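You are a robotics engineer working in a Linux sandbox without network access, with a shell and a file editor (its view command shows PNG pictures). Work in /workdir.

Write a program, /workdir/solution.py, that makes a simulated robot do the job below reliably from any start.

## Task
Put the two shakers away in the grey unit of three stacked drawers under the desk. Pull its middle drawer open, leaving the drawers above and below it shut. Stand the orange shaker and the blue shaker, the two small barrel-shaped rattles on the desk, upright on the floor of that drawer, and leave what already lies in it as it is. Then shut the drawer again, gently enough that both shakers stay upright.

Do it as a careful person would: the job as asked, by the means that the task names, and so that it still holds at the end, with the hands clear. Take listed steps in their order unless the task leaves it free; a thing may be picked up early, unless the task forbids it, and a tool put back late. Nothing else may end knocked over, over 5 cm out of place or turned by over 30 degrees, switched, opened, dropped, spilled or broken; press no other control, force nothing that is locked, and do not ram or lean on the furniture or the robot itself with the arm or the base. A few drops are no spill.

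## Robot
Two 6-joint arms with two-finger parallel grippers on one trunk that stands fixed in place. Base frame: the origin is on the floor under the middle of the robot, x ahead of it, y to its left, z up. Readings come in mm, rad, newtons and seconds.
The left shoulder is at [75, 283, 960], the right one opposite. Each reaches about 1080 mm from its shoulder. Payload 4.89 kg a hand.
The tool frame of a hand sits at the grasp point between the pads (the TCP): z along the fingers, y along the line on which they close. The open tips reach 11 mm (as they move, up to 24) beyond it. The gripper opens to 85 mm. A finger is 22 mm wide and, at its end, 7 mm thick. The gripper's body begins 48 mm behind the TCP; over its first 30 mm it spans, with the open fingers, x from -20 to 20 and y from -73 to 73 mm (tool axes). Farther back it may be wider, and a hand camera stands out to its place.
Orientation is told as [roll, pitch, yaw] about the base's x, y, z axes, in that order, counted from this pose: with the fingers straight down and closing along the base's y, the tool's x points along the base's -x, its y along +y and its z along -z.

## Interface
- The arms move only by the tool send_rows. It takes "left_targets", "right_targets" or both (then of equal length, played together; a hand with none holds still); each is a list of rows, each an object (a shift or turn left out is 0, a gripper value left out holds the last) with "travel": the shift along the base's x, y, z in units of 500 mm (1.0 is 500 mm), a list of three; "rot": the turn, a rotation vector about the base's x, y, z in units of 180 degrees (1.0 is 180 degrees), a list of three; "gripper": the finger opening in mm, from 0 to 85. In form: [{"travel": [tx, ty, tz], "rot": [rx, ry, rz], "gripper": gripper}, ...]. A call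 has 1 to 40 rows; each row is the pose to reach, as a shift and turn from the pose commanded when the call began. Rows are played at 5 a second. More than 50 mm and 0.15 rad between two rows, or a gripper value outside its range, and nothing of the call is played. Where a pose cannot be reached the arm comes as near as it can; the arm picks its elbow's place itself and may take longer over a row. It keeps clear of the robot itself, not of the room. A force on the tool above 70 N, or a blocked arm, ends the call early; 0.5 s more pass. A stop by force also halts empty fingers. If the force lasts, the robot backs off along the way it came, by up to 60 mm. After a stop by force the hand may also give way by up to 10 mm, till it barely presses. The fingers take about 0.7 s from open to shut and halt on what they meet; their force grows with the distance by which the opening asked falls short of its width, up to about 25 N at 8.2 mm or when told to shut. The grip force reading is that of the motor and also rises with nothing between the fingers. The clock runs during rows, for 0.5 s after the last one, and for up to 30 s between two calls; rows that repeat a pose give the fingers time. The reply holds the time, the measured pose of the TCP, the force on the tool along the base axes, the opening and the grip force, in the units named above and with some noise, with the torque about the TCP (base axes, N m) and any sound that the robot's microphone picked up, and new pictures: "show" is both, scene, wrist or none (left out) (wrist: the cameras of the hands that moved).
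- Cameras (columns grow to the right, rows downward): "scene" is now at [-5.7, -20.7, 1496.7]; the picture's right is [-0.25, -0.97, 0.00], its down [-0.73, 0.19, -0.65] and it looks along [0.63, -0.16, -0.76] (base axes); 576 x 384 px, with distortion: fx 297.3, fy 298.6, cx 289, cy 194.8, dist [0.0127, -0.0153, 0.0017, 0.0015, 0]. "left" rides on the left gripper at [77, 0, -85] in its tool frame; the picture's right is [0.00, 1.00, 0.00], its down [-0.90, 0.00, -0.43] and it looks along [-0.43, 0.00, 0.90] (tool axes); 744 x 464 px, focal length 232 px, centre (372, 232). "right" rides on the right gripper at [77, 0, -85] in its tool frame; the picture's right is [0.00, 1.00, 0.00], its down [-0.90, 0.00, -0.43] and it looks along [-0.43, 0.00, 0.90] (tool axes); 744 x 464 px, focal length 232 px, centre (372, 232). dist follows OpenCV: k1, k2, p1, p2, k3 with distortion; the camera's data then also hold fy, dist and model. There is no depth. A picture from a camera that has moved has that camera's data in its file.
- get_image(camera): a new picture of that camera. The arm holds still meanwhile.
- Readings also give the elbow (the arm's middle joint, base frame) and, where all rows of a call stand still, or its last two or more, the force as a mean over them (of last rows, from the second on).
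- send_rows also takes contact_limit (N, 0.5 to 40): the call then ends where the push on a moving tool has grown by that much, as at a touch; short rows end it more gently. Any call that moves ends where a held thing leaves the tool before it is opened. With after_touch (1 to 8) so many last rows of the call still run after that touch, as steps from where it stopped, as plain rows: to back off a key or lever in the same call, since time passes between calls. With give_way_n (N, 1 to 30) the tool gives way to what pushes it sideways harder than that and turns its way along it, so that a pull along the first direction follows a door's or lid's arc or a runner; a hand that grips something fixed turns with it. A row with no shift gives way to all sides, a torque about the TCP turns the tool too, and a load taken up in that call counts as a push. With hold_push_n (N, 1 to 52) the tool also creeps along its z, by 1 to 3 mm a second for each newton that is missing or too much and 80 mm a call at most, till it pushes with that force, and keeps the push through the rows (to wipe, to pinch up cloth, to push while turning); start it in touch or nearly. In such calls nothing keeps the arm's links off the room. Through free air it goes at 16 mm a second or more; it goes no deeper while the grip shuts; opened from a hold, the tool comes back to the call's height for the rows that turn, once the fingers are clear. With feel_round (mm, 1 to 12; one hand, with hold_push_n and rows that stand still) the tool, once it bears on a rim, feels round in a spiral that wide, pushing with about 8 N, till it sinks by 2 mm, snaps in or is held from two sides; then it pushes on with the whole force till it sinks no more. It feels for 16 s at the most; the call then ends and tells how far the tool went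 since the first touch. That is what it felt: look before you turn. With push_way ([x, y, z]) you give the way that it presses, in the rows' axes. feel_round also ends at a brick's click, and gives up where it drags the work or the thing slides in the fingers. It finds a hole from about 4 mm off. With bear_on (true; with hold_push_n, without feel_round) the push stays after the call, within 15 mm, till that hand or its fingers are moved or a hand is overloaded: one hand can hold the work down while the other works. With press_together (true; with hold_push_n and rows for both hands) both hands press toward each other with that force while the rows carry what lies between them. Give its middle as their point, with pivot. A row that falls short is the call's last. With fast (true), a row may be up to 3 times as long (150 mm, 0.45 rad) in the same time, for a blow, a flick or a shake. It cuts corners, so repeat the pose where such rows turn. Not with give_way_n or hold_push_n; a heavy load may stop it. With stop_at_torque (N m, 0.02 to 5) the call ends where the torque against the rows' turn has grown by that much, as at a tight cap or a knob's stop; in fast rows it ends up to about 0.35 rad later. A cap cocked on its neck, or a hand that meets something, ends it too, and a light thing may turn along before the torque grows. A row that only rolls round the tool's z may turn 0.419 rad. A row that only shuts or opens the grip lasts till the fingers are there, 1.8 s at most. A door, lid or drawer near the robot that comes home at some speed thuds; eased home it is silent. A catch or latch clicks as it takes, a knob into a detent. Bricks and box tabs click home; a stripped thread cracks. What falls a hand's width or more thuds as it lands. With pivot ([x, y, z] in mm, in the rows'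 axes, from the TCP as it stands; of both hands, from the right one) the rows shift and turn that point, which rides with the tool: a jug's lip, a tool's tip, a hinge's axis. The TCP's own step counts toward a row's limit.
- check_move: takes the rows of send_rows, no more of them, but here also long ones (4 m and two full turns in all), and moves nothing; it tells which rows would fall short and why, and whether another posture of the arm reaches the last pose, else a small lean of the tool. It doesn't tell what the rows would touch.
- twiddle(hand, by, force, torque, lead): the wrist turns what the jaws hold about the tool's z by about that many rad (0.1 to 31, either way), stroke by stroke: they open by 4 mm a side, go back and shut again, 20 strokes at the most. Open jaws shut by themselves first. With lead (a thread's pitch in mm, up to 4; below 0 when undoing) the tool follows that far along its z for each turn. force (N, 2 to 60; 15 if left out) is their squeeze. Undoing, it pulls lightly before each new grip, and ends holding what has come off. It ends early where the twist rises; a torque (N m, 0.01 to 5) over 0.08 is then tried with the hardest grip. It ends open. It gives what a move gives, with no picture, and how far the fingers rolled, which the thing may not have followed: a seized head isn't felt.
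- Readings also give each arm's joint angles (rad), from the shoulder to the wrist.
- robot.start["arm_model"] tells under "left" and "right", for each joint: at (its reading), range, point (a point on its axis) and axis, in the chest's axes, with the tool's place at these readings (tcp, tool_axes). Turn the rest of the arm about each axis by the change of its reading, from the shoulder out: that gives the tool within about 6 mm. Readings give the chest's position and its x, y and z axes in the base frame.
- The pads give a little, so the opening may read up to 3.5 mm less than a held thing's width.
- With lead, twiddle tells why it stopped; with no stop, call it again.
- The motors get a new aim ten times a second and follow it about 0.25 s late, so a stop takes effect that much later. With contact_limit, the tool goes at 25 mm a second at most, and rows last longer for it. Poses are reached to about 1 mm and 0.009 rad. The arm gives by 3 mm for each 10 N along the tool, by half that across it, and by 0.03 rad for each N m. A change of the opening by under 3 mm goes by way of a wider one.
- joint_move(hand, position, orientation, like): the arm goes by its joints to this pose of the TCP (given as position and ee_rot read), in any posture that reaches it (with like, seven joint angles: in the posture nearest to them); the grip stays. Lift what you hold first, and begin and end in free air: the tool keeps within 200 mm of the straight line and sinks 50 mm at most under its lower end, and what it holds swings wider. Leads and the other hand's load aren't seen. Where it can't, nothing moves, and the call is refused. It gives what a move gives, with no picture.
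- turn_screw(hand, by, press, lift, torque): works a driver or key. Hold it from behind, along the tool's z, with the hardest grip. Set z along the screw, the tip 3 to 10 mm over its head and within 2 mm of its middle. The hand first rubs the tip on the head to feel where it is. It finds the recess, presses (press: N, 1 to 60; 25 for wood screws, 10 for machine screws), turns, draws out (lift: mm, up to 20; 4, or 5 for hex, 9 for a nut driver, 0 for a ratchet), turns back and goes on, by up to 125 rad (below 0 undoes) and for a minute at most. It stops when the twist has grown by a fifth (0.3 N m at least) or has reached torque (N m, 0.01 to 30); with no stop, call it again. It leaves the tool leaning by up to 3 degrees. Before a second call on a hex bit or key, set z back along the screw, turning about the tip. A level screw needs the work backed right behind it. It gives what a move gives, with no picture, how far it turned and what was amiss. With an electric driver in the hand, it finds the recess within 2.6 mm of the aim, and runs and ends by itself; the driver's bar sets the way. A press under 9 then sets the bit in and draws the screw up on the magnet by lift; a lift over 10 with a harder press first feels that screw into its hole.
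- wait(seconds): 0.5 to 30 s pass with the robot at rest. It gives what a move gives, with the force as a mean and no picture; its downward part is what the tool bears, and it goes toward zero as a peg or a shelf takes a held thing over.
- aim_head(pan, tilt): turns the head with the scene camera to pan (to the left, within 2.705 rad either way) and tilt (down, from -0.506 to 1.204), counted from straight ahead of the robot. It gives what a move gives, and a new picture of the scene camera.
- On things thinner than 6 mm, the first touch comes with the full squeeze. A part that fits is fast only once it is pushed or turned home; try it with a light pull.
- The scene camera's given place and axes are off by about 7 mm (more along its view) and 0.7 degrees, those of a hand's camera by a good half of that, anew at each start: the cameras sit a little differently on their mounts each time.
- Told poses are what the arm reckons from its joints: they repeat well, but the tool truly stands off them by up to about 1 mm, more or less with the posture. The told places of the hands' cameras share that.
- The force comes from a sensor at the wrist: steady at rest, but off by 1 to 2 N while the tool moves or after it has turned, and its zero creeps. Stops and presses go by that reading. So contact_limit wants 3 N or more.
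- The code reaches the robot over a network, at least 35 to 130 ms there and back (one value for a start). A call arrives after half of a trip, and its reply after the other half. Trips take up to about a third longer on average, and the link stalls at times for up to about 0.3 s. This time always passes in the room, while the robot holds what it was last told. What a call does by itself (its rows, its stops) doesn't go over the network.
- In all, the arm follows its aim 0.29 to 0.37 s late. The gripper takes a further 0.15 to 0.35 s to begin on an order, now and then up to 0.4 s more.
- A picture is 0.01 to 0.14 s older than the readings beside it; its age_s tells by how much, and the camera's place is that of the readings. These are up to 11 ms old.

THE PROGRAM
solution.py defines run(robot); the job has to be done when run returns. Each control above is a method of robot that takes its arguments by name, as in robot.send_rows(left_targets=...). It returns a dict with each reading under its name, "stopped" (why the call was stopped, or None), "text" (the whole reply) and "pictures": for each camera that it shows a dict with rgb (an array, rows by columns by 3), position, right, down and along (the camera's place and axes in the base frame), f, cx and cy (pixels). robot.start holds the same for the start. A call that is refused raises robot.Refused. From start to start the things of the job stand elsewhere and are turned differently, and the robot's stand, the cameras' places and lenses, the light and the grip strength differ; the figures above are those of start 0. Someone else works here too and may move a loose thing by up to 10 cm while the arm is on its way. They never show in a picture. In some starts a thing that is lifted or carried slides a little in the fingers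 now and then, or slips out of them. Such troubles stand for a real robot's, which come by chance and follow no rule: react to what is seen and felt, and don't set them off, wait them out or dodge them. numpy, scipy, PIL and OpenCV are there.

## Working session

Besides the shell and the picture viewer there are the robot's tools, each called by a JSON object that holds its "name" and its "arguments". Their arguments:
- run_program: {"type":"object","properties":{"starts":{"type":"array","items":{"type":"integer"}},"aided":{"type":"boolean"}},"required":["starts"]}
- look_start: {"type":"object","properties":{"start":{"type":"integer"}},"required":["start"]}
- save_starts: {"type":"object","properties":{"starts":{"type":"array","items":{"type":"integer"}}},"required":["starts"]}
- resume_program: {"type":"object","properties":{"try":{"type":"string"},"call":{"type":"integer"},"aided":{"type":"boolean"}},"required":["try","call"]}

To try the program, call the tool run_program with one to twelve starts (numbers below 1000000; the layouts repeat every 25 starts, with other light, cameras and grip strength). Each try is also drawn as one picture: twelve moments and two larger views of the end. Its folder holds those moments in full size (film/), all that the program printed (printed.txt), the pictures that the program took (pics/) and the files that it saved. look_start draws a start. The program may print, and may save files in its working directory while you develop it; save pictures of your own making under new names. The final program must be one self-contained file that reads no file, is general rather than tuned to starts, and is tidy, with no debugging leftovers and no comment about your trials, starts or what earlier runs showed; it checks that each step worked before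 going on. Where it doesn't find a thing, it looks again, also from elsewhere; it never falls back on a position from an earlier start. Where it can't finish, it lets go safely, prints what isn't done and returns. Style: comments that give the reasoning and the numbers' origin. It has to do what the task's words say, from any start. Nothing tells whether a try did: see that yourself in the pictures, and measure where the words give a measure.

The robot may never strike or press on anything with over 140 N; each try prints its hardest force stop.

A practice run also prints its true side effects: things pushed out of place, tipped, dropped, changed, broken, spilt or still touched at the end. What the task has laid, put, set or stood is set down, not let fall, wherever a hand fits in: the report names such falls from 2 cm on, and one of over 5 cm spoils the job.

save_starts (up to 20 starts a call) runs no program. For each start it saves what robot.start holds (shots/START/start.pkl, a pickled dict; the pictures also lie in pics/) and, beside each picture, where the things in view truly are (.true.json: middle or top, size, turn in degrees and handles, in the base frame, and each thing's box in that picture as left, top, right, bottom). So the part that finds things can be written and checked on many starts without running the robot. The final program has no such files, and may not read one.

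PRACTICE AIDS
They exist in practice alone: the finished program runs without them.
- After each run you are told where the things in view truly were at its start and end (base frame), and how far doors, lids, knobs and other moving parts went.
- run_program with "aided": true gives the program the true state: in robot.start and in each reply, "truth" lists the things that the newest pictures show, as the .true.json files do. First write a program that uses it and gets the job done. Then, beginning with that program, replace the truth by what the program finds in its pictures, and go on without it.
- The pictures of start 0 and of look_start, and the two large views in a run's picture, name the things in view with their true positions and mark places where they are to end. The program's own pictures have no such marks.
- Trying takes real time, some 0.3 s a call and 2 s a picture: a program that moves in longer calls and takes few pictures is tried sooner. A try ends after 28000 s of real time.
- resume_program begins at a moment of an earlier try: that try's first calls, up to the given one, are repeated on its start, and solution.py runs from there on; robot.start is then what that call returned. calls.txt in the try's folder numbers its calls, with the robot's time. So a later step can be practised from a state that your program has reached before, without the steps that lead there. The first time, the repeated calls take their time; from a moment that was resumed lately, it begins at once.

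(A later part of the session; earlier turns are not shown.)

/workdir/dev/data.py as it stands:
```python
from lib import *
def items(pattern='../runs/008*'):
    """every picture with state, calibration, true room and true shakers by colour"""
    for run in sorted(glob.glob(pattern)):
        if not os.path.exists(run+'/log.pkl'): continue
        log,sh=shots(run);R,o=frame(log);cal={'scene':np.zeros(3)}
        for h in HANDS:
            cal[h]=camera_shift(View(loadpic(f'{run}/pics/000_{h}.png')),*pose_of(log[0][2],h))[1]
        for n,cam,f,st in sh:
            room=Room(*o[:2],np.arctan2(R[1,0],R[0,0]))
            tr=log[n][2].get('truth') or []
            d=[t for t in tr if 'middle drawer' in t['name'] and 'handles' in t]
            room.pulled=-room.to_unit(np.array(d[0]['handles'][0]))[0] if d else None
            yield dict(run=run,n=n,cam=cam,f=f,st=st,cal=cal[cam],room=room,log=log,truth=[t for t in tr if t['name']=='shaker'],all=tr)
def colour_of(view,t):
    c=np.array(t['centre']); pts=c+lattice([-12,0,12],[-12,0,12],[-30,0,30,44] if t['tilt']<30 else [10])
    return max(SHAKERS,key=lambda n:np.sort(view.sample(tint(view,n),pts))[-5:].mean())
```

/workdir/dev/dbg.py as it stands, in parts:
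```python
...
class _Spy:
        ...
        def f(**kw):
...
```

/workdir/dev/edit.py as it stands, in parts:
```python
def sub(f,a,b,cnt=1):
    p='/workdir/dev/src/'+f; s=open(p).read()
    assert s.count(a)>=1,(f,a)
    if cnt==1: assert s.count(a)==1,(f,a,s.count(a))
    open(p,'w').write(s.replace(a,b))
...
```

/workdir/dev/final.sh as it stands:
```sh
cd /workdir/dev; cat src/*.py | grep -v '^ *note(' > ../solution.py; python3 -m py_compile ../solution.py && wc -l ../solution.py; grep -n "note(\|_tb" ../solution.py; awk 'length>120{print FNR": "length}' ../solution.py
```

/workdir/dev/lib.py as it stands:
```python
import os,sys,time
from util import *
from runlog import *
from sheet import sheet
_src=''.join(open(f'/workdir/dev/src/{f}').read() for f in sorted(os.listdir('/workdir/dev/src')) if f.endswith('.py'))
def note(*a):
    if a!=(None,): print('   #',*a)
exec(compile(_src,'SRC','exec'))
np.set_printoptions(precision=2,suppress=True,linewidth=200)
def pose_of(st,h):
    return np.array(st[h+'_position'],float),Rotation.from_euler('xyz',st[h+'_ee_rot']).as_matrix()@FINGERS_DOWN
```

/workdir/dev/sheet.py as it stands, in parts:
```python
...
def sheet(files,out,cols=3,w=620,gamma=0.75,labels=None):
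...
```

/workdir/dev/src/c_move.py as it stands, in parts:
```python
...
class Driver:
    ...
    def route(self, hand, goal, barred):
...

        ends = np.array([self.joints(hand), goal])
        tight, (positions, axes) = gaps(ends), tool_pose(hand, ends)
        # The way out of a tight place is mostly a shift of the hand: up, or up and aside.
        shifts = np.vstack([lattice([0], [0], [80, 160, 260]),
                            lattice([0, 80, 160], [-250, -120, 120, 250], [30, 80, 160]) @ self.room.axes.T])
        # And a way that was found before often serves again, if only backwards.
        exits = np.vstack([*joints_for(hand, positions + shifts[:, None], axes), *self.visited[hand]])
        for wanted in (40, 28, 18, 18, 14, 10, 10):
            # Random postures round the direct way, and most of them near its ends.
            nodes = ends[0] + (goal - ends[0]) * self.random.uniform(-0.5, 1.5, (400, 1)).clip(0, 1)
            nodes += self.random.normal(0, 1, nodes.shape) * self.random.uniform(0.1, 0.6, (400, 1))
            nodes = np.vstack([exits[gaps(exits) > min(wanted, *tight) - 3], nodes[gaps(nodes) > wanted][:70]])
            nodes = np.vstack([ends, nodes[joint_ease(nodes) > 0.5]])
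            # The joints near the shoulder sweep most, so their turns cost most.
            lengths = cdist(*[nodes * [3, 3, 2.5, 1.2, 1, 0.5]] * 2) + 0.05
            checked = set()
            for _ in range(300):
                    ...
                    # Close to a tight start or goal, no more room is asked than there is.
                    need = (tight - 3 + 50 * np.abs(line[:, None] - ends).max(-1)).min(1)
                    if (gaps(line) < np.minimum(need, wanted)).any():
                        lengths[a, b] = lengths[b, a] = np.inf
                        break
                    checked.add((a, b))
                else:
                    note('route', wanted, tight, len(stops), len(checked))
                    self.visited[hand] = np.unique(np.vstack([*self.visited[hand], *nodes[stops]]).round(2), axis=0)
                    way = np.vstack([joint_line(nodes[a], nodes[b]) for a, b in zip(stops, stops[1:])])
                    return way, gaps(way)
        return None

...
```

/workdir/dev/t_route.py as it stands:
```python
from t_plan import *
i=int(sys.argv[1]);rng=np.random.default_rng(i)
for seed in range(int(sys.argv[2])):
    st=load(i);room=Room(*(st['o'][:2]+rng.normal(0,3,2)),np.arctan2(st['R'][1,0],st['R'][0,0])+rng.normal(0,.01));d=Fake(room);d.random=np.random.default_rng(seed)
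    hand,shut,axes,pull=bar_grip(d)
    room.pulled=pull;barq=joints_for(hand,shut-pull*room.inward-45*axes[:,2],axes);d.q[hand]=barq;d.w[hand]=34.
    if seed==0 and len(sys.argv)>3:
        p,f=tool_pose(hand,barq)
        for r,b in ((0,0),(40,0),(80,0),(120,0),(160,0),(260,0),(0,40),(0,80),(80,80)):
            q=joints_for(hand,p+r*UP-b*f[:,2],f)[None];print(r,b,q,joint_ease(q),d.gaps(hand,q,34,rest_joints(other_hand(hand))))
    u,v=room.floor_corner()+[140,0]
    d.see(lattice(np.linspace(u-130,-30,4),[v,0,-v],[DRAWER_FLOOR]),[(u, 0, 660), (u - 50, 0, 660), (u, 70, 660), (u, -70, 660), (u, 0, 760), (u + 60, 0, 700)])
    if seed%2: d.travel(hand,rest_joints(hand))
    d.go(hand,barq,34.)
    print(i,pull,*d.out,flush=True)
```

View /workdir/view/sum.png

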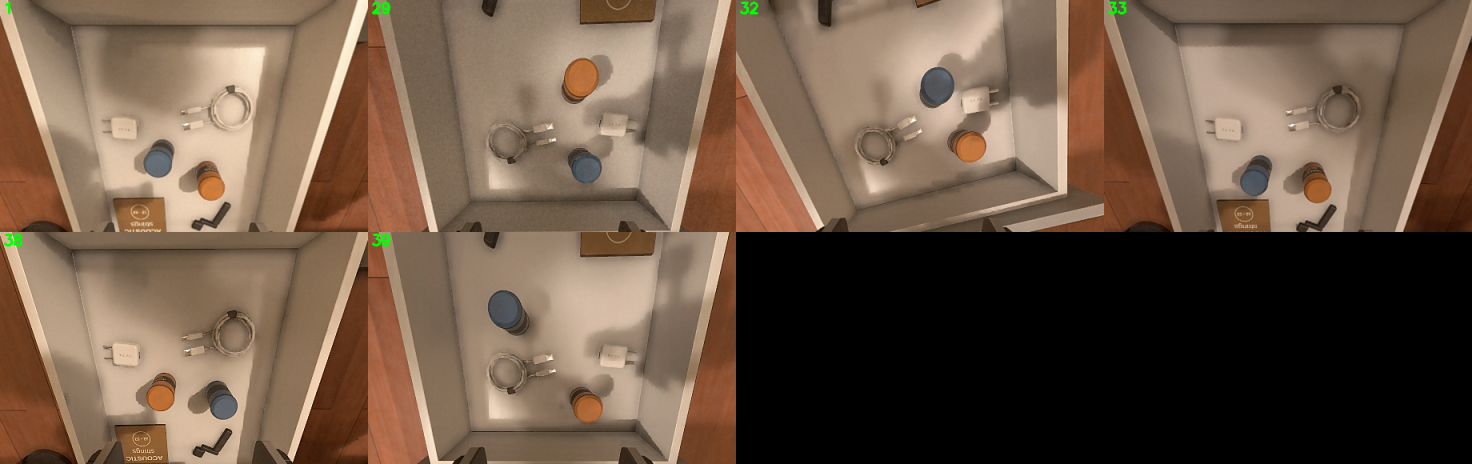

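```bash
cd /workdir/dev; cat t_plan.py | head -50; (timeout 560 python3 t_route.py 4 10 > /tmp/r4.txt 2>&1 &); timeout 560 python3 t_route.py 7 10 > /tmp/r7.txt 2>&1; sleep 5; cat /tmp/r4.txt /tmp/r7.txt | cut -c1-150
```

```text
from data import *
import lib,sys
notes=[]
lib.note=lambda *a:notes.append(a)
class Fake(Driver):
    def __init__(s, room):
        s.room=room; s.random=np.random.default_rng(0); s.q={h:rest_joints(h) for h in HANDS}; s.out=[]; s.visited={h:[] for h in HANDS}; s.w={h:85. for h in HANDS}
    def joints(s,hand): return s.q[hand]
    def opening(s,hand): return s.w[hand]
    def travel(s,hand,goal,opening=85.):
        if np.abs(goal-s.q[hand]).max()<0.01: return
        t=time.process_time();s.w[hand]=min(s.w[hand],opening)
        try:
            way,g=s.route(hand,goal,[])
            n=[a for a in notes if a[0]=='route'][-1]
            s.out.append(f'{n[1]}/{g.min():.0f}/{n[3]}'+(f'({time.process_time()-t:.0f}s)' if time.process_time()-t>1.5 else ''))
        except TypeError as e: s.out.append('FAIL')
        s.q[hand]=goal;s.w[hand]=opening
    def go(s,hand,q,w=85.): s.travel(other_hand(hand),rest_joints(other_hand(hand))); s.travel(hand,q,w)
    def see(s,points,eyes):
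        c=viewpoint(s,s.room.to_base(points),list(s.room.to_base(eyes)))
        if not c: s.out.append('NOEYE'); return
        s.go(c[1],c[2])
free=cv2.imread('../view/free_011_start48.png',0)>0
if __name__=='__main__':
  for i in range(int(sys.argv[1]),int(sys.argv[2])):
    st=load(i);room=Room(*st['o'][:2],np.arctan2(st['R'][1,0],st['R'][0,0]));d=Fake(room);t0=time.process_time()
    d.q={h:np.delete(st[h+'_joint angles'],2) for h in HANDS}
    d.see(lattice([0],[-130,130],BAR_HEIGHTS),[(-330, 0, 600), (-330, 100, 640), (-330, -100, 640), (-280, 0, 540), (-280, 150, 560)])
    hand,shut,axes,pull=bar_grip(d);merit=[a for a in notes if a[0]=='bar grip'][-1][1]
    d.go(hand,joints_for(hand,shut-80*axes[:,2],axes),34.)
    room.pulled=pull;barq=joints_for(hand,shut-pull*room.inward-45*axes[:,2],axes);d.q[hand]=barq
    room.free[:]=free; room.free[int((FRONT+pull-70)/2):]=False
    sh=[t for t in st['things'] if t['name']=='shaker']
    for n,t in zip(SHAKERS,sh): room.shakers[n]=Shaker(t['centre'])
    def drawer():
        u,v=room.floor_corner()+[140,0]
        d.see(lattice(np.linspace(u-130,-30,4),[v,0,-v],[DRAWER_FLOOR]),[(u, 0, 660), (u - 50, 0, 660), (u, 70, 660), (u, -70, 660), (u, 0, 760), (u + 60, 0, 700)])
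    res=[]
    for n in list(room.shakers):
        drawer()
        d.see(lattice([0,150,300],np.linspace(-350,350,4),[795]),[(-40, 0, 1130), (-120, 0, 1130), (-40, 120, 1130), (-120, 150, 1130)])
        m=plan_transfer(d,n)
        if not m: res.append('NONE');continue
        a=[a for a in notes if a[0]=='transfer'][-1];res.append(f'{a[2][0]}{a[3]:.0f}:{m.ease(d,n).min():.2f}')
        d.go(m.hand,joints_for(m.hand,m.positions[0]-HOVER*m.frames[0][:,2],m.frames[0]))
        room.shakers[n]=Shaker(m.positions[-1]-10*UP);d.q[m.hand]=joints_for(m.hand,m.positions[-1]+150*UP,m.frames[-1])
    drawer();d.go(hand,barq,34.)
    room.pulled=0;d.q[hand]=joints_for(hand,shut-80*axes[:,2],axes);d.travel(hand,rest_joints(hand))
    print(i,round(np.degrees(room.yaw)),hand[0],pull,round(merit,2),*res,'|',*d.out,f'{time.process_time()-t0:.0f}s',flush=True)
4 360.0 18/21/4(3s) 18/21/4(8s)
4 330.0 18/21/5(5s) 40/41/3 18/21/4(16s)
4 330.0 18/20/4(6s) 18/20/4(9s)
4 360.0 18/17/4(10s) 40/70/3 18/17/4(15s)
4 330.0 18/21/6(6s) 28/22/5(6s)
4 300.0 28/22/4(4s) 40/42/4 40/22/5(5s)
4 360.0 18/21/3(6s) 28/21/4(6s)
4 360.0 14/21/4(14s) 40/45/3 18/19/5(18s)
4 330.0 40/21/4 40/21/4(2s)
4 330.0 18/19/5(4s) 40/43/4 28/22/5(10s)
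7 330.0 18/20/4(3s) 40/21/5(2s)
7 360.0 18/21/5(5s) 40/47/3 18/20/5(16s)
7 330.0 18/20/4(6s) 18/19/5(8s)
7 360.0 18/19/4(10s) 40/71/3 18/19/4(16s)
7 360.0 18/20/4(8s) 18/20/4(14s)
7 330.0 18/19/6(6s) 40/40/3 18/21/4(17s)
7 360.0 18/21/3(3s) 28/21/5(5s)
7 360.0 14/18/4(15s) 40/44/3 18/18/5(18s)
7 330.0 28/22/5(2s) 28/22/5(5s)
7 360.0 18/20/4(9s) 40/43/3 18/20/5(18s)
```

```bash
cd /workdir/dev; python3 - <<'EOF'
from edit import *
sub('c_move.py','''        for wanted in (40, 28, 18, 18, 14, 10, 10):
''','''        # The roomiest way first. Only between the open drawer and the column is there as little as 10 mm.
        for wanted in (40, 28, 18, 18, 14, 10, 10, 7):
''')
sub('c_move.py','.round(2), axis=0)','.round(3), axis=0)')
EOF
sh final.sh; python3 t_unused.py; grep -n -i "start\b\|trial\|run \|earlier\|showed" ../solution.py | grep "#\|\"\"\"" | cut -c1-170; grep -n "open(\|pickle\|truth\|print(" ../solution.py; md5sum ../solution.py
```

```text
1648 ../solution.py
unused global {'__init__', '_', 'run'}
undefined {'trouble'}
56:# The lengths (mm) and ranges (rad) are those of robot.start["arm_model"], with the joints
478:                    # Close to a tight start or goal, no more room is asked than there is.
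949:    """Poses from start (position, axes) up by rise, across and down to the position end.
1243:                # The hands start well above the desk, and this only takes them up and back.
1281:        # Both ends look alike, so the cap is taken to be where it was; at the start, on top.
1478:        """Bring the hand to the start of the move, looking twice on the way in. False if that is off."""
1630:        """Run steps till one breaks off. Whatever the reason, the hands must then let go safely."""
1648:    print("Not done: " + "; ".join(undone) if undone else "Both shakers stand in the middle drawer, and it is shut.")
ae2fc5b424d96c7b44b36344aae76f09  ../solution.py
```

{"name": "run_program", "arguments": {"starts": [125,126,127,128,129,130,131,132,133,134,135,136], "aided": false}}

```text
start 125: the program ran to its end; ended at 175 s after 65 calls; force stops 0; side effects: none; picture: runs/033_start125/film.png
truly, at the start (base frame, mm): middle drawer unit drawer middle [918.0, 197.0, 349.0], slid to 0.0 (shut 0.0, open 405.0); shaker middle [764.0, 100.0, 795.0], turned 78.0 degrees; shaker middle [1018.0, 66.0, 795.0], turned -26.0 degrees; pen middle [710.0, 504.0, 754.0], turned -48.0 degrees; marker middle [855.0, 358.0, 757.0], turned -41.0 degrees; drive middle [833.0, 466.0, 808.0], turned -45.0 degrees; copy button middle [751.0, 557.0, 805.0], slid to -0.0 (shut 0.0, open 2.0); drive middle [862.0, 495.0, 808.0], turned -45.0 degrees; charger switch middle [934.0, 349.0, 780.0], turned to -12.0 degrees (shut -12.0, open 12.0); dock switch middle [696.0, 611.0, 806.0], turned to -12.0 degrees (shut -12.0, open 12.0); drive rack middle [862.0, 495.0, 765.0], turned -45.0 degrees
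truly, at the end (base frame, mm): middle drawer unit drawer middle [918.0, 197.0, 349.0], slid to 0.0 (shut 0.0, open 405.0); shaker middle [982.0, 211.0, 357.0], turned 78.0 degrees; shaker middle [912.0, 299.0, 357.0], turned 49.0 degrees; microphone switch middle [513.0, 775.0, 866.0], turned to -12.0 degrees (shut -12.0, open 12.0); microphone middle [519.0, 803.0, 862.0], turned -45.0 degrees; pen middle [710.0, 504.0, 754.0], turned -48.0 degrees
truly, parts that move: middle drawer unit drawer slides from 0 (shut) to 405 (open) mm: 0 at the start, 0 to 385.1 on the way, 0 at the end; copy button slides from 0 (shut) to 2 (open) mm: -0 at the start, -0 to -0 on the way, -0 at the end; charger switch turns from -12 (shut) to 12 (open) degrees: -12 at the start, -12 to -12 on the way, -12 at the end; dock switch turns from -12 (shut) to 12 (open) degrees: -12 at the start, -12 to -12 on the way, -12 at the end; top drawer unit drawer slides from 0 (shut) to 405 (open) mm: 0 at the start, 0 to 0 on the way, 0 at the end; bottom drawer unit drawer slides from 0 (shut) to 405 (open) mm: 0 at the start, 0 to 0 on the way, 0 at the end; second spring contact slides from 0 (shut) to 4 (open) mm: -0 at the start, -0 to -0 on the way, -0 at the end; microphone switch turns from -12 (shut) to 12 (open) degrees: -12 at the start, -12 to -12 on the way, -12 at the end
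Both shakers stand in the middle drawer, and it is shut.

start 126: the program ran to its end; ended at 157 s after 63 calls; force stops 0; side effects: none; picture: runs/033_start126/film.png
truly, at the start (base frame, mm): middle drawer unit drawer middle [847.0, 268.0, 349.0], slid to 0.0 (shut 0.0, open 405.0); shaker middle [692.0, 349.0, 795.0], turned -80.0 degrees; shaker middle [805.0, 177.0, 795.0], turned 157.0 degrees; drive middle [762.0, 536.0, 808.0], turned -45.0 degrees; copy button middle [681.0, 627.0, 805.0], slid to -0.0 (shut 0.0, open 2.0); pen middle [640.0, 575.0, 754.0], turned -48.0 degrees; drive middle [792.0, 566.0, 808.0], turned -45.0 degrees; dock switch middle [625.0, 682.0, 806.0], turned to -12.0 degrees (shut -12.0, open 12.0); marker middle [784.0, 429.0, 757.0], turned -41.0 degrees; drive dock middle [674.0, 674.0, 777.0], turned -45.0 degrees; drive rack middle [792.0, 566.0, 765.0], turned -45.0 degrees; drive middle [822.0, 595.0, 808.0], turned -45.0 degrees; charger switch middle [864.0, 420.0, 780.0], turned to -12.0 degrees (shut -12.0, open 12.0); first spring contact middle [887.0, 435.0, 776.0], slid to -0.0 (shut 0.0, open 4.0); battery charger middle [907.0, 426.0, 765.0], turned -45.0 degrees
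truly, at the end (base frame, mm): middle drawer unit drawer middle [847.0, 268.0, 349.0], slid to 0.0 (shut 0.0, open 405.0); shaker middle [873.0, 359.0, 357.0], turned -65.0 degrees; shaker middle [902.0, 269.0, 357.0], turned 157.0 degrees; dock switch middle [625.0, 682.0, 806.0], turned to -12.0 degrees (shut -12.0, open 12.0); pen middle [640.0, 575.0, 754.0], turned -48.0 degrees; copy button middle [681.0, 627.0, 805.0], slid to -0.0 (shut 0.0, open 2.0); drive middle [762.0, 536.0, 808.0], turned -45.0 degrees; drive dock middle [674.0, 674.0, 777.0], turned -45.0 degrees
truly, parts that move: middle drawer unit drawer slides from 0 (shut) to 405 (open) mm: 0 at the start, 0 to 383.9 on the way, 0 at the end; copy button slides from 0 (shut) to 2 (open) mm: -0 at the start, -0 to -0 on the way, -0 at the end; dock switch turns from -12 (shut) to 12 (open) degrees: -12 at the start, -12 to -12 on the way, -12 at the end; charger switch turns from -12 (shut) to 12 (open) degrees: -12 at the start, -12 to -12 on the way, -12 at the end; first spring contact slides from 0 (shut) to 4 (open) mm: -0 at the start, -0 to -0 on the way, -0 at the end; top drawer unit drawer slides from 0 (shut) to 405 (open) mm: 0 at the start, 0 to 0 on the way, 0 at the end; bottom drawer unit drawer slides from 0 (shut) to 405 (open) mm: 0 at the start, 0 to 0 on the way, 0 at the end; microphone switch turns from -12 (shut) to 12 (open) degrees: -12 at the start, -12 to -12 on the way, -12 at the end
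Both shakers stand in the middle drawer, and it is shut.

start 127: the program ran to its end; ended at 153 s after 63 calls; force stops 0; side effects: none; picture: runs/033_start127/film.png
truly, at the start (base frame, mm): middle drawer unit drawer middle [918.0, 197.0, 349.0], slid to 0.0 (shut 0.0, open 405.0); shaker middle [841.0, -3.0, 795.0], turned 1.0 degrees; shaker middle [876.0, 112.0, 795.0], turned 15.0 degrees; marker middle [855.0, 358.0, 757.0], turned -41.0 degrees; drive middle [833.0, 465.0, 808.0], turned -45.0 degrees; pen middle [710.0, 504.0, 754.0], turned -48.0 degrees; charger switch middle [934.0, 349.0, 780.0], turned to -12.0 degrees (shut -12.0, open 12.0); drive middle [863.0, 495.0, 808.0], turned -45.0 degrees; copy button middle [752.0, 557.0, 805.0], slid to -0.0 (shut 0.0, open 2.0); drive rack middle [863.0, 495.0, 765.0], turned -45.0 degrees; battery charger middle [978.0, 355.0, 765.0], turned -45.0 degrees; drive middle [892.0, 525.0, 808.0], turned -45.0 degrees; dock switch middle [696.0, 611.0, 806.0], turned to -12.0 degrees (shut -12.0, open 12.0)
truly, at the end (base frame, mm): middle drawer unit drawer middle [918.0, 197.0, 349.0], slid to 0.0 (shut 0.0, open 405.0); shaker middle [980.0, 230.0, 357.0], turned 1.0 degrees; shaker middle [900.0, 310.0, 357.0], turned 60.0 degrees; microphone switch middle [513.0, 775.0, 866.0], turned to -12.0 degrees (shut -12.0, open 12.0); dock switch middle [696.0, 611.0, 806.0], turned to -12.0 degrees (shut -12.0, open 12.0); microphone middle [520.0, 803.0, 862.0], turned -45.0 degrees; copy button middle [752.0, 557.0, 805.0], slid to -0.0 (shut 0.0, open 2.0); pen middle [710.0, 504.0, 754.0], turned -48.0 degrees
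truly, parts that move: middle drawer unit drawer slides from 0 (shut) to 405 (open) mm: 0 at the start, 0 to 384.1 on the way, 0 at the end; charger switch turns from -12 (shut) to 12 (open) degrees: -12 at the start, -12 to -12 on the way, -12 at the end; copy button slides from 0 (shut) to 2 (open) mm: -0 at the start, -0 to -0 on the way, -0 at the end; dock switch turns from -12 (shut) to 12 (open) degrees: -12 at the start, -12 to -12 on the way, -12 at the end; top drawer unit drawer slides from 0 (shut) to 405 (open) mm: 0 at the start, 0 to 0 on the way, 0 at the end; bottom drawer unit drawer slides from 0 (shut) to 405 (open) mm: 0 at the start, 0 to 0 on the way, 0 at the end; microphone switch turns from -12 (shut) to 12 (open) degrees: -12 at the start, -12 to -12 on the way, -12 at the end; second spring contact slides from 0 (shut) to 4 (open) mm: -0 at the start, -0 to -0 on the way, -0 at the end
Both shakers stand in the middle drawer, and it is shut.

start 128: the program ran to its end; ended at 179 s after 66 calls; force stops 0; side effects: none; picture: runs/033_start128/film.png
truly, at the start (base frame, mm): middle drawer unit drawer middle [847.0, 268.0, 349.0], slid to 0.0 (shut 0.0, open 405.0); shaker middle [829.0, 112.0, 795.0], turned -53.0 degrees; shaker middle [919.0, 255.0, 795.0], turned -50.0 degrees; marker middle [784.0, 429.0, 757.0], turned -41.0 degrees; drive middle [762.0, 536.0, 808.0], turned -45.0 degrees; pen middle [640.0, 575.0, 754.0], turned -48.0 degrees; copy button middle [681.0, 627.0, 805.0], slid to -0.0 (shut 0.0, open 2.0); drive middle [792.0, 566.0, 808.0], turned -45.0 degrees; charger switch middle [864.0, 420.0, 780.0], turned to -12.0 degrees (shut -12.0, open 12.0); dock switch middle [625.0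, 682.0, 806.0], turned to -12.0 degrees (shut -12.0, open 12.0); drive rack middle [792.0, 566.0, 765.0], turned -45.0 degrees
truly, at the end (base frame, mm): middle drawer unit drawer middle [847.0, 268.0, 349.0], slid to -0.0 (shut 0.0, open 405.0); shaker middle [861.0, 348.0, 357.0], turned -53.0 degrees; shaker middle [929.0, 278.0, 357.0], turned -35.0 degrees; pen middle [640.0, 575.0, 754.0], turned -48.0 degrees; drive middle [762.0, 536.0, 808.0], turned -45.0 degrees; drive dock middle [674.0, 674.0, 777.0], turned -45.0 degrees
truly, parts that move: middle drawer unit drawer slides from 0 (shut) to 405 (open) mm: 0 at the start, 0 to 383.2 on the way, -0 at the end; copy button slides from 0 (shut) to 2 (open) mm: -0 at the start, -0 to -0 on the way, -0 at the end; charger switch turns from -12 (shut) to 12 (open) degrees: -12 at the start, -12 to -12 on the way, -12 at the end; dock switch turns from -12 (shut) to 12 (open) degrees: -12 at the start, -12 to -12 on the way, -12 at the end; top drawer unit drawer slides from 0 (shut) to 405 (open) mm: 0 at the start, 0 to 0 on the way, 0 at the end; bottom drawer unit drawer slides from 0 (shut) to 405 (open) mm: 0 at the start, 0 to 0 on the way, 0 at the end; second spring contact slides from 0 (shut) to 4 (open) mm: -0 at the start, -0 to -0 on the way, -0 at the end; microphone switch turns from -12 (shut) to 12 (open) degrees: -12 at the start, -12 to -12 on the way, -12 at the end
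Both shakers stand in the middle drawer, and it is shut.

start 129: the program ran to its end; ended at 258 s after 70 calls; force stops 0; side effects: none; picture: runs/033_start129/film.png
truly, at the start (base frame, mm): middle drawer unit drawer middle [888.0, 40.0, 349.0], slid to 0.0 (shut 0.0, open 405.0); shaker middle [800.0, 281.0, 795.0], turned 25.0 degrees; shaker middle [870.0, -196.0, 795.0], turned -12.0 degrees; guitar pick middle [969.0, -219.0, 751.0], turned -90.0 degrees; tin lid middle [1000.0, -140.0, 778.0], turned -90.0 degrees; guitar pick middle [1013.0, -265.0, 751.0], turned -40.0 degrees; pick tin middle [1000.0, -140.0, 765.0], turned -90.0 degrees
truly, at the end (base frame, mm): middle drawer unit drawer middle [888.0, 40.0, 349.0], slid to -0.0 (shut 0.0, open 405.0)
truly, parts that move: middle drawer unit drawer slides from 0 (shut) to 405 (open) mm: 0 at the start, 0 to 330.6 on the way, -0 at the end; top drawer unit drawer slides from 0 (shut) to 405 (open) mm: 0 at the start, 0 to 0 on the way, 0 at the end; bottom drawer unit drawer slides from 0 (shut) to 405 (open) mm: 0 at the start, 0 to 0 on the way, 0 at the end; copy button slides from 0 (shut) to 2 (open) mm: -0 at the start, -0 to -0 on the way, -0 at the end; charger switch turns from -12 (shut) to 12 (open) degrees: -12 at the start, -12 to -12 on the way, -12 at the end; dock switch turns from -12 (shut) to 12 (open) degrees: -12 at the start, -12 to -12 on the way, -12 at the end; second spring contact slides from 0 (shut) to 4 (open) mm: -0 at the start, -0 to -0 on the way, -0 at the end; first spring contact slides from 0 (shut) to 4 (open) mm: -0 at the start, -0 to -0 on the way, -0 at the end
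Both shakers stand in the middle drawer, and it is shut.

start 130: the program ran to its end; ended at 241 s after 67 calls; force stops 0; side effects: none; picture: runs/033_start130/film.png
truly, at the start (base frame, mm): middle drawer unit drawer middle [938.0, 90.0, 349.0], slid to 0.0 (shut 0.0, open 405.0); shaker middle [946.0, -28.0, 795.0], turned 67.0 degrees; shaker middle [927.0, -181.0, 795.0], turned 113.0 degrees; marker middle [1008.0, 248.0, 757.0], turned -86.0 degrees; charger switch middle [1057.0, 186.0, 780.0], turned to -12.0 degrees (shut -12.0, open 12.0); drive middle [1068.0, 340.0, 808.0], turned -90.0 degrees; pen middle [1009.0, 454.0, 754.0], turned -93.0 degrees; battery middle [1060.0, 83.0, 757.0], turned -82.0 degrees; battery charger middle [1093.0, 160.0, 765.0], turned -90.0 degrees; drive middle [1110.0, 340.0, 808.0], turned -90.0 degrees; battery middle [1050.0, 50.0, 757.0], turned -104.0 degrees
truly, at the end (base frame, mm): middle drawer unit drawer middle [938.0, 90.0, 349.0], slid to -0.0 (shut 0.0, open 405.0)
truly, parts that move: middle drawer unit drawer slides from 0 (shut) to 405 (open) mm: 0 at the start, 0 to 385.7 on the way, -0 at the end; charger switch turns from -12 (shut) to 12 (open) degrees: -12 at the start, -12 to -12 on the way, -12 at the end; top drawer unit drawer slides from 0 (shut) to 405 (open) mm: 0 at the start, 0 to 0 on the way, 0 at the end; bottom drawer unit drawer slides from 0 (shut) to 405 (open) mm: 0 at the start, 0 to 0 on the way, 0 at the end; second spring contact slides from 0 (shut) to 4 (open) mm: -0 at the start, -0 to -0 on the way, -0 at the end; first spring contact slides from 0 (shut) to 4 (open) mm: -0 at the start, -0 to -0 on the way, -0 at the end
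Both shakers stand in the middle drawer, and it is shut.

start 131: the program ran to its end; ended at 177 s after 65 calls; force stops 0; side effects: none; picture: runs/033_start131/film.png
truly, at the start (base frame, mm): middle drawer unit drawer middle [883.0, 232.0, 349.0], slid to 0.0 (shut 0.0, open 405.0); shaker middle [781.0, 265.0, 795.0], turned -170.0 degrees; shaker middle [948.0, 94.0, 795.0], turned 176.0 degrees; drive middle [798.0, 501.0, 808.0], turned -45.0 degrees; copy button middle [716.0, 592.0, 805.0], slid to -0.0 (shut 0.0, open 2.0); pen middle [675.0, 539.0, 754.0], turned -48.0 degrees; drive middle [827.0, 530.0, 808.0], turned -45.0 degrees; dock switch middle [661.0, 647.0, 806.0], turned to -12.0 degrees (shut -12.0, open 12.0); marker middle [820.0, 393.0, 757.0], turned -41.0 degrees; drive middle [857.0, 560.0, 808.0], turned -45.0 degrees; drive dock middle [709.0, 638.0, 777.0], turned -45.0 degrees; drive rack middle [827.0, 530.0, 765.0], turned -45.0 degrees; charger switch middle [899.0, 384.0, 780.0], turned to -12.0 degrees (shut -12.0, open 12.0); battery charger middle [942.0, 391.0, 765.0], turned -45.0 degrees; battery middle [974.0, 313.0, 757.0], turned -37.0 degrees
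truly, at the end (base frame, mm): middle drawer unit drawer middle [883.0, 232.0, 349.0], slid to -0.0 (shut 0.0, open 405.0); shaker middle [977.0, 255.0, 357.0], turned -169.0 degrees; shaker middle [893.0, 310.0, 357.0], turned 176.0 degrees; microphone switch middle [478.0, 810.0, 866.0], turned to -12.0 degrees (shut -12.0, open 12.0); pen middle [675.0, 539.0, 754.0], turned -48.0 degrees; microphone middle [484.0, 838.0, 862.0], turned -45.0 degrees; drive dock middle [709.0, 638.0, 777.0], turned -45.0 degrees
truly, parts that move: middle drawer unit drawer slides from 0 (shut) to 405 (open) mm: 0 at the start, 0 to 383.8 on the way, -0 at the end; copy button slides from 0 (shut) to 2 (open) mm: -0 at the start, -0 to -0 on the way, -0 at the end; dock switch turns from -12 (shut) to 12 (open) degrees: -12 at the start, -12 to -12 on the way, -12 at the end; charger switch turns from -12 (shut) to 12 (open) degrees: -12 at the start, -12 to -12 on the way, -12 at the end; top drawer unit drawer slides from 0 (shut) to 405 (open) mm: 0 at the start, 0 to 0 on the way, 0 at the end; bottom drawer unit drawer slides from 0 (shut) to 405 (open) mm: 0 at the start, 0 to 0 on the way, 0 at the end; second spring contact slides from 0 (shut) to 4 (open) mm: -0 at the start, -0 to -0 on the way, -0 at the end; microphone switch turns from -12 (shut) to 12 (open) degrees: -12 at the start, -12 to -12 on the way, -12 at the end
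Both shakers stand in the middle drawer, and it is shut.

start 132: the program ran to its end; ended at 240 s after 77 calls; force stops 0; side effects: none; picture: runs/033_start132/film.png
truly, at the start (base frame, mm): middle drawer unit drawer middle [888.0, 40.0, 349.0], slid to 0.0 (shut 0.0, open 405.0); shaker middle [835.0, 279.0, 795.0], turned -64.0 degrees; shaker middle [924.0, -237.0, 795.0], turned -159.0 degrees; marker middle [958.0, 198.0, 757.0], turned -86.0 degrees; guitar pick middle [969.0, -219.0, 751.0], turned -90.0 degrees; drive middle [1018.0, 290.0, 808.0], turned -90.0 degrees; tin lid middle [1000.0, -140.0, 778.0], turned -90.0 degrees; pen middle [959.0, 404.0, 754.0], turned -93.0 degrees; pick tin middle [1000.0, -140.0, 765.0], turned -90.0 degrees; charger switch middle [1007.0, 136.0, 780.0], turned to -12.0 degrees (shut -12.0, open 12.0); guitar pick middle [1013.0, -265.0, 751.0], turned -40.0 degrees; drive middle [1060.0, 290.0, 808.0], turned -90.0 degrees; copy button middle [1025.0, 412.0, 805.0], slid to -0.0 (shut 0.0, open 2.0)
truly, at the end (base frame, mm): middle drawer unit drawer middle [888.0, 40.0, 349.0], slid to -0.0 (shut 0.0, open 405.0)
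truly, parts that move: middle drawer unit drawer slides from 0 (shut) to 405 (open) mm: 0 at the start, 0 to 300.5 on the way, -0 at the end; charger switch turns from -12 (shut) to 12 (open) degrees: -12 at the start, -12 to -12 on the way, -12 at the end; copy button slides from 0 (shut) to 2 (open) mm: -0 at the start, -0 to -0 on the way, -0 at the end; top drawer unit drawer slides from 0 (shut) to 405 (open) mm: 0 at the start, 0 to 0 on the way, 0 at the end; bottom drawer unit drawer slides from 0 (shut) to 405 (open) mm: 0 at the start, 0 to 0 on the way, 0 at the end; dock switch turns from -12 (shut) to 12 (open) degrees: -12 at the start, -12 to -12 on the way, -12 at the end; second spring contact slides from 0 (shut) to 4 (open) mm: -0 at the start, -0 to -0 on the way, -0 at the end; first spring contact slides from 0 (shut) to 4 (open) mm: -0 at the start, -0 to -0 on the way, -0 at the end
Both shakers stand in the middle drawer, and it is shut.

start 133: the program ran to its end; ended at 162 s after 63 calls; force stops 0; side effects: none; picture: runs/033_start133/film.png
truly, at the start (base frame, mm): middle drawer unit drawer middle [918.0, 197.0, 349.0], slid to 0.0 (shut 0.0, open 405.0); shaker middle [928.0, 96.0, 795.0], turned -72.0 degrees; shaker middle [912.0, -61.0, 795.0], turned -168.0 degrees; marker middle [855.0, 358.0, 757.0], turned -41.0 degrees; pen middle [710.0, 504.0, 754.0], turned -48.0 degrees; drive middle [833.0, 465.0, 808.0], turned -45.0 degrees; copy button middle [752.0, 557.0, 805.0], slid to -0.0 (shut 0.0, open 2.0); charger switch middle [934.0, 349.0, 780.0], turned to -12.0 degrees (shut -12.0, open 12.0); drive middle [863.0, 495.0, 808.0], turned -45.0 degrees; dock switch middle [696.0, 611.0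, 806.0], turned to -12.0 degrees (shut -12.0, open 12.0); drive rack middle [863.0, 495.0, 765.0], turned -45.0 degrees
truly, at the end (base frame, mm): middle drawer unit drawer middle [918.0, 197.0, 349.0], slid to -0.0 (shut 0.0, open 405.0); shaker middle [932.0, 278.0, 357.0], turned -27.0 degrees; microphone switch middle [513.0, 775.0, 866.0], turned to -12.0 degrees (shut -12.0, open 12.0); dock switch middle [696.0, 611.0, 806.0], turned to -12.0 degrees (shut -12.0, open 12.0); microphone middle [520.0, 803.0, 862.0], turned -45.0 degrees; copy button middle [752.0, 557.0, 805.0], slid to -0.0 (shut 0.0, open 2.0); pen middle [710.0, 504.0, 754.0], turned -48.0 degrees
truly, parts that move: middle drawer unit drawer slides from 0 (shut) to 405 (open) mm: 0 at the start, 0 to 384.2 on the way, -0 at the end; copy button slides from 0 (shut) to 2 (open) mm: -0 at the start, -0 to -0 on the way, -0 at the end; charger switch turns from -12 (shut) to 12 (open) degrees: -12 at the start, -12 to -12 on the way, -12 at the end; dock switch turns from -12 (shut) to 12 (open) degrees: -12 at the start, -12 to -12 on the way, -12 at the end; top drawer unit drawer slides from 0 (shut) to 405 (open) mm: 0 at the start, 0 to 0 on the way, 0 at the end; bottom drawer unit drawer slides from 0 (shut) to 405 (open) mm: 0 at the start, 0 to 0 on the way, 0 at the end; microphone switch turns from -12 (shut) to 12 (open) degrees: -12 at the start, -12 to -12 on the way, -12 at the end; second spring contact slides from 0 (shut) to 4 (open) mm: -0 at the start, -0 to -0 on the way, -0 at the end
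Both shakers stand in the middle drawer, and it is shut.

start 134: the program ran to its end; ended at 242 s after 84 calls; force stops 0; side effects: none; picture: runs/033_start134/film.png
truly, at the start (base frame, mm): middle drawer unit drawer middle [918.0, 268.0, 349.0], slid to 0.0 (shut 0.0, open 405.0); shaker middle [619.0, 405.0, 795.0], turned -135.0 degrees; shaker middle [1021.0, 72.0, 795.0], turned 83.0 degrees; pen middle [710.0, 575.0, 754.0], turned -48.0 degrees; copy button middle [752.0, 627.0, 805.0], slid to -0.0 (shut 0.0, open 2.0); drive middle [833.0, 536.0, 808.0], turned -45.0 degrees; marker middle [855.0, 429.0, 757.0], turned -41.0 degrees; dock switch middle [696.0, 682.0, 806.0], turned to -12.0 degrees (shut -12.0, open 12.0); drive dock middle [744.0, 674.0, 777.0], turned -45.0 degrees
truly, at the end (base frame, mm): middle drawer unit drawer middle [918.0, 268.0, 349.0], slid to 0.0 (shut 0.0, open 405.0); pen middle [710.0, 575.0, 754.0], turned -48.0 degrees
truly, parts that move: middle drawer unit drawer slides from 0 (shut) to 405 (open) mm: 0 at the start, 0 to 358.6 on the way, 0 at the end; copy button slides from 0 (shut) to 2 (open) mm: -0 at the start, -0 to -0 on the way, -0 at the end; dock switch turns from -12 (shut) to 12 (open) degrees: -12 at the start, -12 to -12 on the way, -12 at the end; top drawer unit drawer slides from 0 (shut) to 405 (open) mm: 0 at the start, 0 to 0 on the way, 0 at the end; bottom drawer unit drawer slides from 0 (shut) to 405 (open) mm: 0 at the start, 0 to 0 on the way, 0 at the end; charger switch turns from -12 (shut) to 12 (open) degrees: -12 at the start, -12 to -12 on the way, -12 at the end; second spring contact slides from 0 (shut) to 4 (open) mm: -0 at the start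, -0 to -0 on the way, -0 at the end; microphone switch turns from -12 (shut) to 12 (open) degrees: -12 at the start, -12 to -12 on the way, -12 at the end
Both shakers stand in the middle drawer, and it is shut.

start 135: the program ran to its end; ended at 171 s after 66 calls; force stops 0; side effects: none; picture: runs/033_start135/film.png
truly, at the start (base frame, mm): middle drawer unit drawer middle [918.0, 197.0, 349.0], slid to 0.0 (shut 0.0, open 405.0); shaker middle [885.0, 227.0, 795.0], turned -76.0 degrees; shaker middle [946.0, -42.0, 795.0], turned -149.0 degrees; marker middle [855.0, 358.0, 757.0], turned -41.0 degrees; pen middle [710.0, 504.0, 754.0], turned -48.0 degrees; drive middle [833.0, 466.0, 808.0], turned -45.0 degrees; copy button middle [751.0, 557.0, 805.0], slid to -0.0 (shut 0.0, open 2.0); charger switch middle [934.0, 349.0, 780.0], turned to -12.0 degrees (shut -12.0, open 12.0); drive middle [862.0, 495.0, 808.0], turned -45.0 degrees; dock switch middle [696.0, 611.0, 806.0], turned to -12.0 degrees (shut -12.0, open 12.0); drive rack middle [862.0, 495.0, 765.0], turned -45.0 degrees; drive dock middle [744.0, 603.0, 777.0], turned -45.0 degrees; drive middle [892.0, 525.0, 808.0], turned -45.0 degrees; battery charger middle [977.0, 356.0, 765.0], turned -45.0 degrees
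truly, at the end (base frame, mm): middle drawer unit drawer middle [918.0, 197.0, 349.0], slid to 0.0 (shut 0.0, open 405.0); shaker middle [902.0, 107.0, 357.0], turned 134.0 degrees; shaker middle [972.0, 258.0, 357.0], turned -149.0 degrees; dock switch middle [696.0, 611.0, 806.0], turned to -12.0 degrees (shut -12.0, open 12.0); microphone middle [519.0, 803.0, 862.0], turned -45.0 degrees; copy button middle [751.0, 557.0, 805.0], slid to -0.0 (shut 0.0, open 2.0); pen middle [710.0, 504.0, 754.0], turned -48.0 degrees
truly, parts that move: middle drawer unit drawer slides from 0 (shut) to 405 (open) mm: 0 at the start, 0 to 385.2 on the way, 0 at the end; copy button slides from 0 (shut) to 2 (open) mm: -0 at the start, -0 to -0 on the way, -0 at the end; charger switch turns from -12 (shut) to 12 (open) degrees: -12 at the start, -12 to -12 on the way, -12 at the end; dock switch turns from -12 (shut) to 12 (open) degrees: -12 at the start, -12 to -12 on the way, -12 at the end; top drawer unit drawer slides from 0 (shut) to 405 (open) mm: 0 at the start, 0 to 0 on the way, 0 at the end; bottom drawer unit drawer slides from 0 (shut) to 405 (open) mm: 0 at the start, 0 to 0 on the way, 0 at the end; second spring contact slides from 0 (shut) to 4 (open) mm: -0 at the start, -0 to -0 on the way, -0 at the end; first spring contact slides from 0 (shut) to 4 (open) mm: -0 at the start, -0 to -0 on the way, -0 at the end
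Both shakers stand in the middle drawer, and it is shut.

start 136: the program ran to its end; ended at 193 s after 68 calls; force stops 0; side effects: none; picture: runs/033_start136/film.png
truly, at the start (base frame, mm): middle drawer unit drawer middle [953.0, 232.0, 349.0], slid to 0.0 (shut 0.0, open 405.0); shaker middle [804.0, 316.0, 795.0], turned -107.0 degrees; shaker middle [828.0, 95.0, 795.0], turned -144.0 degrees; pen middle [746.0, 539.0, 754.0], turned -48.0 degrees; drive middle [868.0, 501.0, 808.0], turned -45.0 degrees; copy button middle [787.0, 592.0, 805.0], slid to -0.0 (shut 0.0, open 2.0); marker middle [890.0, 393.0, 757.0], turned -41.0 degrees; dock switch middle [731.0, 647.0, 806.0], turned to -12.0 degrees (shut -12.0, open 12.0)
truly, at the end (base frame, mm): middle drawer unit drawer middle [953.0, 232.0, 349.0], slid to -0.0 (shut 0.0, open 405.0)
truly, parts that move: middle drawer unit drawer slides from 0 (shut) to 405 (open) mm: 0 at the start, 0 to 385.4 on the way, -0 at the end; copy button slides from 0 (shut) to 2 (open) mm: -0 at the start, -0 to -0 on the way, -0 at the end; dock switch turns from -12 (shut) to 12 (open) degrees: -12 at the start, -12 to -12 on the way, -12 at the end; top drawer unit drawer slides from 0 (shut) to 405 (open) mm: 0 at the start, 0 to 0 on the way, 0 at the end; bottom drawer unit drawer slides from 0 (shut) to 405 (open) mm: 0 at the start, 0 to 0 on the way, 0 at the end; charger switch turns from -12 (shut) to 12 (open) degrees: -12 at the start, -12 to -12 on the way, -12 at the end; first spring contact slides from 0 (shut) to 4 (open) mm: -0 at the start, -0 to -0 on the way, -0 at the end; second spring contact slides from 0 (shut) to 4 (open) mm: -0 at the start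, -0 to -0 on the way, -0 at the end
Both shakers stand in the middle drawer, and it is shut.
```

```bash
cd /workdir/dev; python3 t_sum.py 033 >/dev/null; ls ../runs/033_start134 ../runs/033_start134/film; cat ../runs/033_start134/calls.txt | cut -c1-170 | sed -n 15,90p; cat ../runs/033_start134/printed.txt
```

```text
../runs/033_start134:
calls.txt
film
film.png
pics
printed.txt
solution.py

../runs/033_start134/film:
00_0s.png
01_15s.png
02_38s.png
03_62s.png
04_82s.png
05_94s.png
06_124s.png
07_142s.png
08_167s.png
09_201s.png
10_225s.png
11_242s.png
15 55.8 s send_rows
16 57.7 s send_rows
17 57.7 s get_image
18 61.7 s send_rows
19 61.8 s get_image
20 75.9 s send_rows
21 82.5 s send_rows
22 82.5 s get_image
23 85.4 s send_rows
24 85.5 s get_image
25 88.4 s send_rows
26 90.6 s send_rows
27 90.7 s get_image
28 94.2 s send_rows
29 94.3 s get_image
30 95.5 s send_rows
31 96.7 s send_rows
32 98.4 s send_rows
33 107.8 s send_rows
34 109.1 s send_rows
35 109.1 s get_image
36 113.1 s send_rows
37 113.2 s get_image
38 123.9 s send_rows
39 123.9 s get_image
40 126.7 s send_rows
41 126.8 s get_image
42 129.6 s send_rows
43 131.8 s send_rows
44 131.9 s get_image
45 134.0 s send_rows
46 134.1 s get_image
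47 138.0 s send_rows
48 141.6 s send_rows
49 143.0 s send_rows
50 145.5 s send_rows
51 151.2 s send_rows
52 152.5 s send_rows
53 152.5 s get_image
54 156.6 s send_rows
55 156.6 s get_image
56 166.7 s send_rows
57 171.9 s send_rows
58 172.0 s get_image
59 174.8 s send_rows
60 174.9 s get_image
61 177.8 s send_rows
62 180.2 s send_rows
63 180.3 s get_image
64 183.4 s send_rows
65 183.4 s get_image
66 186.9 s send_rows
67 190.4 s send_rows
68 191.6 s send_rows
69 194.1 s send_rows
70 200.9 s send_rows
71 202.2 s send_rows
72 202.2 s get_image
73 203.9 s send_rows
74 210.0 s send_rows
75 210.1 s get_image
76 212.6 s send_rows
77 214.1 s send_rows
78 219.3 s send_rows
79 222.1 s send_rows
80 223.4 s send_rows
81 225.2 s send_rows
82 225.3 s get_image
83 240.8 s send_rows
84 242.3 s send_rows
Both shakers stand in the middle drawer, and it is shut.
```

View /workdir/view/sum.png

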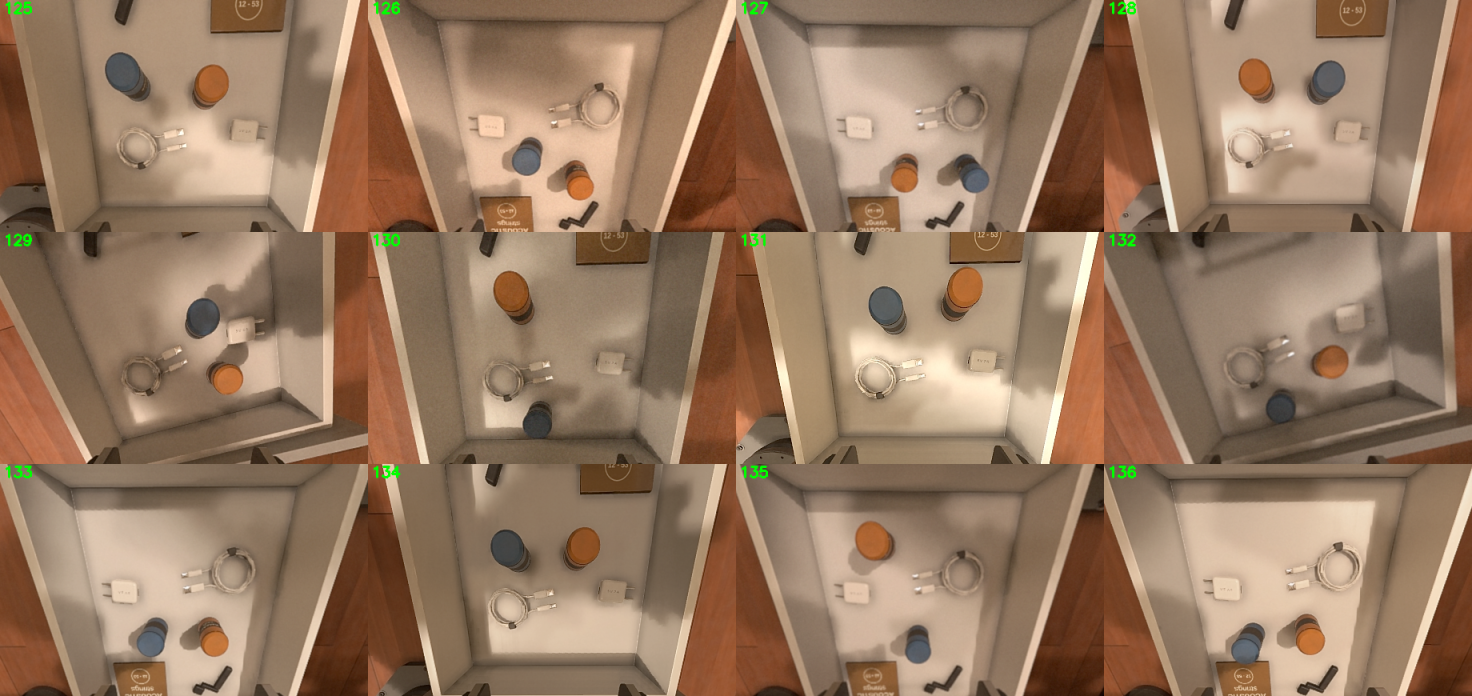

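```bash
cd /workdir/runs; ls 033_start134/pics | grep png | tr '\n' ' '; echo; ls 033_start132/pics | grep png | tr '\n' ' '; echo; awk '{printf "%s:%s:%s ", $1,$2,substr($4,1,4)}' 033_start132/calls.txt; cat > ../dev/t_sheet.py <<'EOF'
import sys,glob,cv2,numpy as np
ims=[]
for a in sys.argv[1:]:
    run,idx=a.split(':'); fs=sorted(glob.glob(f'/workdir/runs/{run}/pics/*.png'))
    fs=[f for f in fs if not f.split('/')[-1].startswith('000')]
    for i in (range(len(fs)) if idx=='all' else map(int,idx.split(','))):
        im=cv2.resize(cv2.imread(fs[i]),(372,232),interpolation=cv2.INTER_AREA); cv2.putText(im,run[9:]+' '+fs[i].split('/')[-1][:-4],(4,16),0,.5,(0,255,0),1); ims.append(im)
while len(ims)%4: ims.append(0*ims[0])
cv2.imwrite('/workdir/view/sheet.png',np.vstack([np.hstack(ims[i:i+4]) for i in range(0,len(ims),4)]))
EOF
python3 ../dev/t_sheet.py 033_start132:all
```

```text
000_left.png 000_right.png 000_scene.png 004_right.png 010_left.png 023_left.png 026_left.png 031_right.png 033_right.png 037_right.png 040_right.png 047_right.png 049_right.png 052_right.png 054_right.png 058_right.png 060_right.png 069_right.png 071_right.png 075_left.png 077_left.png 081_left.png 083_left.png 092_left.png 095_left.png 104_left.png 
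000_left.png 000_right.png 000_scene.png 004_left.png 008_left.png 021_left.png 024_left.png 027_left.png 029_left.png 033_left.png 036_left.png 047_right.png 049_right.png 051_right.png 054_right.png 056_right.png 058_right.png 061_right.png 064_right.png 066_right.png 070_right.png 072_right.png 081_right.png 088_left.png 097_left.png 
1:4.5:send 2:15.4:send 3:15.4:get_ 4:19.9:send 5:24.0:send 6:24.0:get_ 7:25.5:send 8:29.4:send 9:30.9:send 10:32.8:send 11:36.9:send 12:38.8:send 13:40.4:send 14:50.2:send 15:51.9:send 16:52.0:get_ 17:56.0:send 18:56.1:get_ 19:69.7:send 20:69.8:get_ 21:72.7:send 22:72.8:get_ 23:75.7:send 24:78.2:send 25:78.3:get_ 26:81.4:send 27:81.5:get_ 28:85.2:send 29:89.0:send 30:90.3:send 31:92.8:send 32:98.9:send 33:100.2:send 34:107.8:send 35:107.9:get_ 36:110.0:send 37:110.1:get_ 38:112.8:send 39:112.9:get_ 40:115.3:send 41:115.4:get_ 42:117.2:send 43:117.3:get_ 44:119.6:send 45:119.7:get_ 46:124.8:send 47:124.9:get_ 48:136.2:send 49:136.3:get_ 50:139.2:send 51:139.2:get_ 52:142.1:send 53:144.4:send 54:144.5:get_ 55:148.6:send 56:148.7:get_ 57:152.8:send 58:156.5:send 59:157.8:send 60:160.2:send 61:162.4:send 62:163.7:send 63:163.7:get_ 64:171.8:send 65:173.3:send 66:196.9:send 67:203.2:send 68:203.3:get_ 69:205.8:send 70:207.3:send 71:212.0:send 72:215.1:send 73:216.4:send 74:218.3:send 75:218.4:get_ 76:238.1:send 77:239.8:send 
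```

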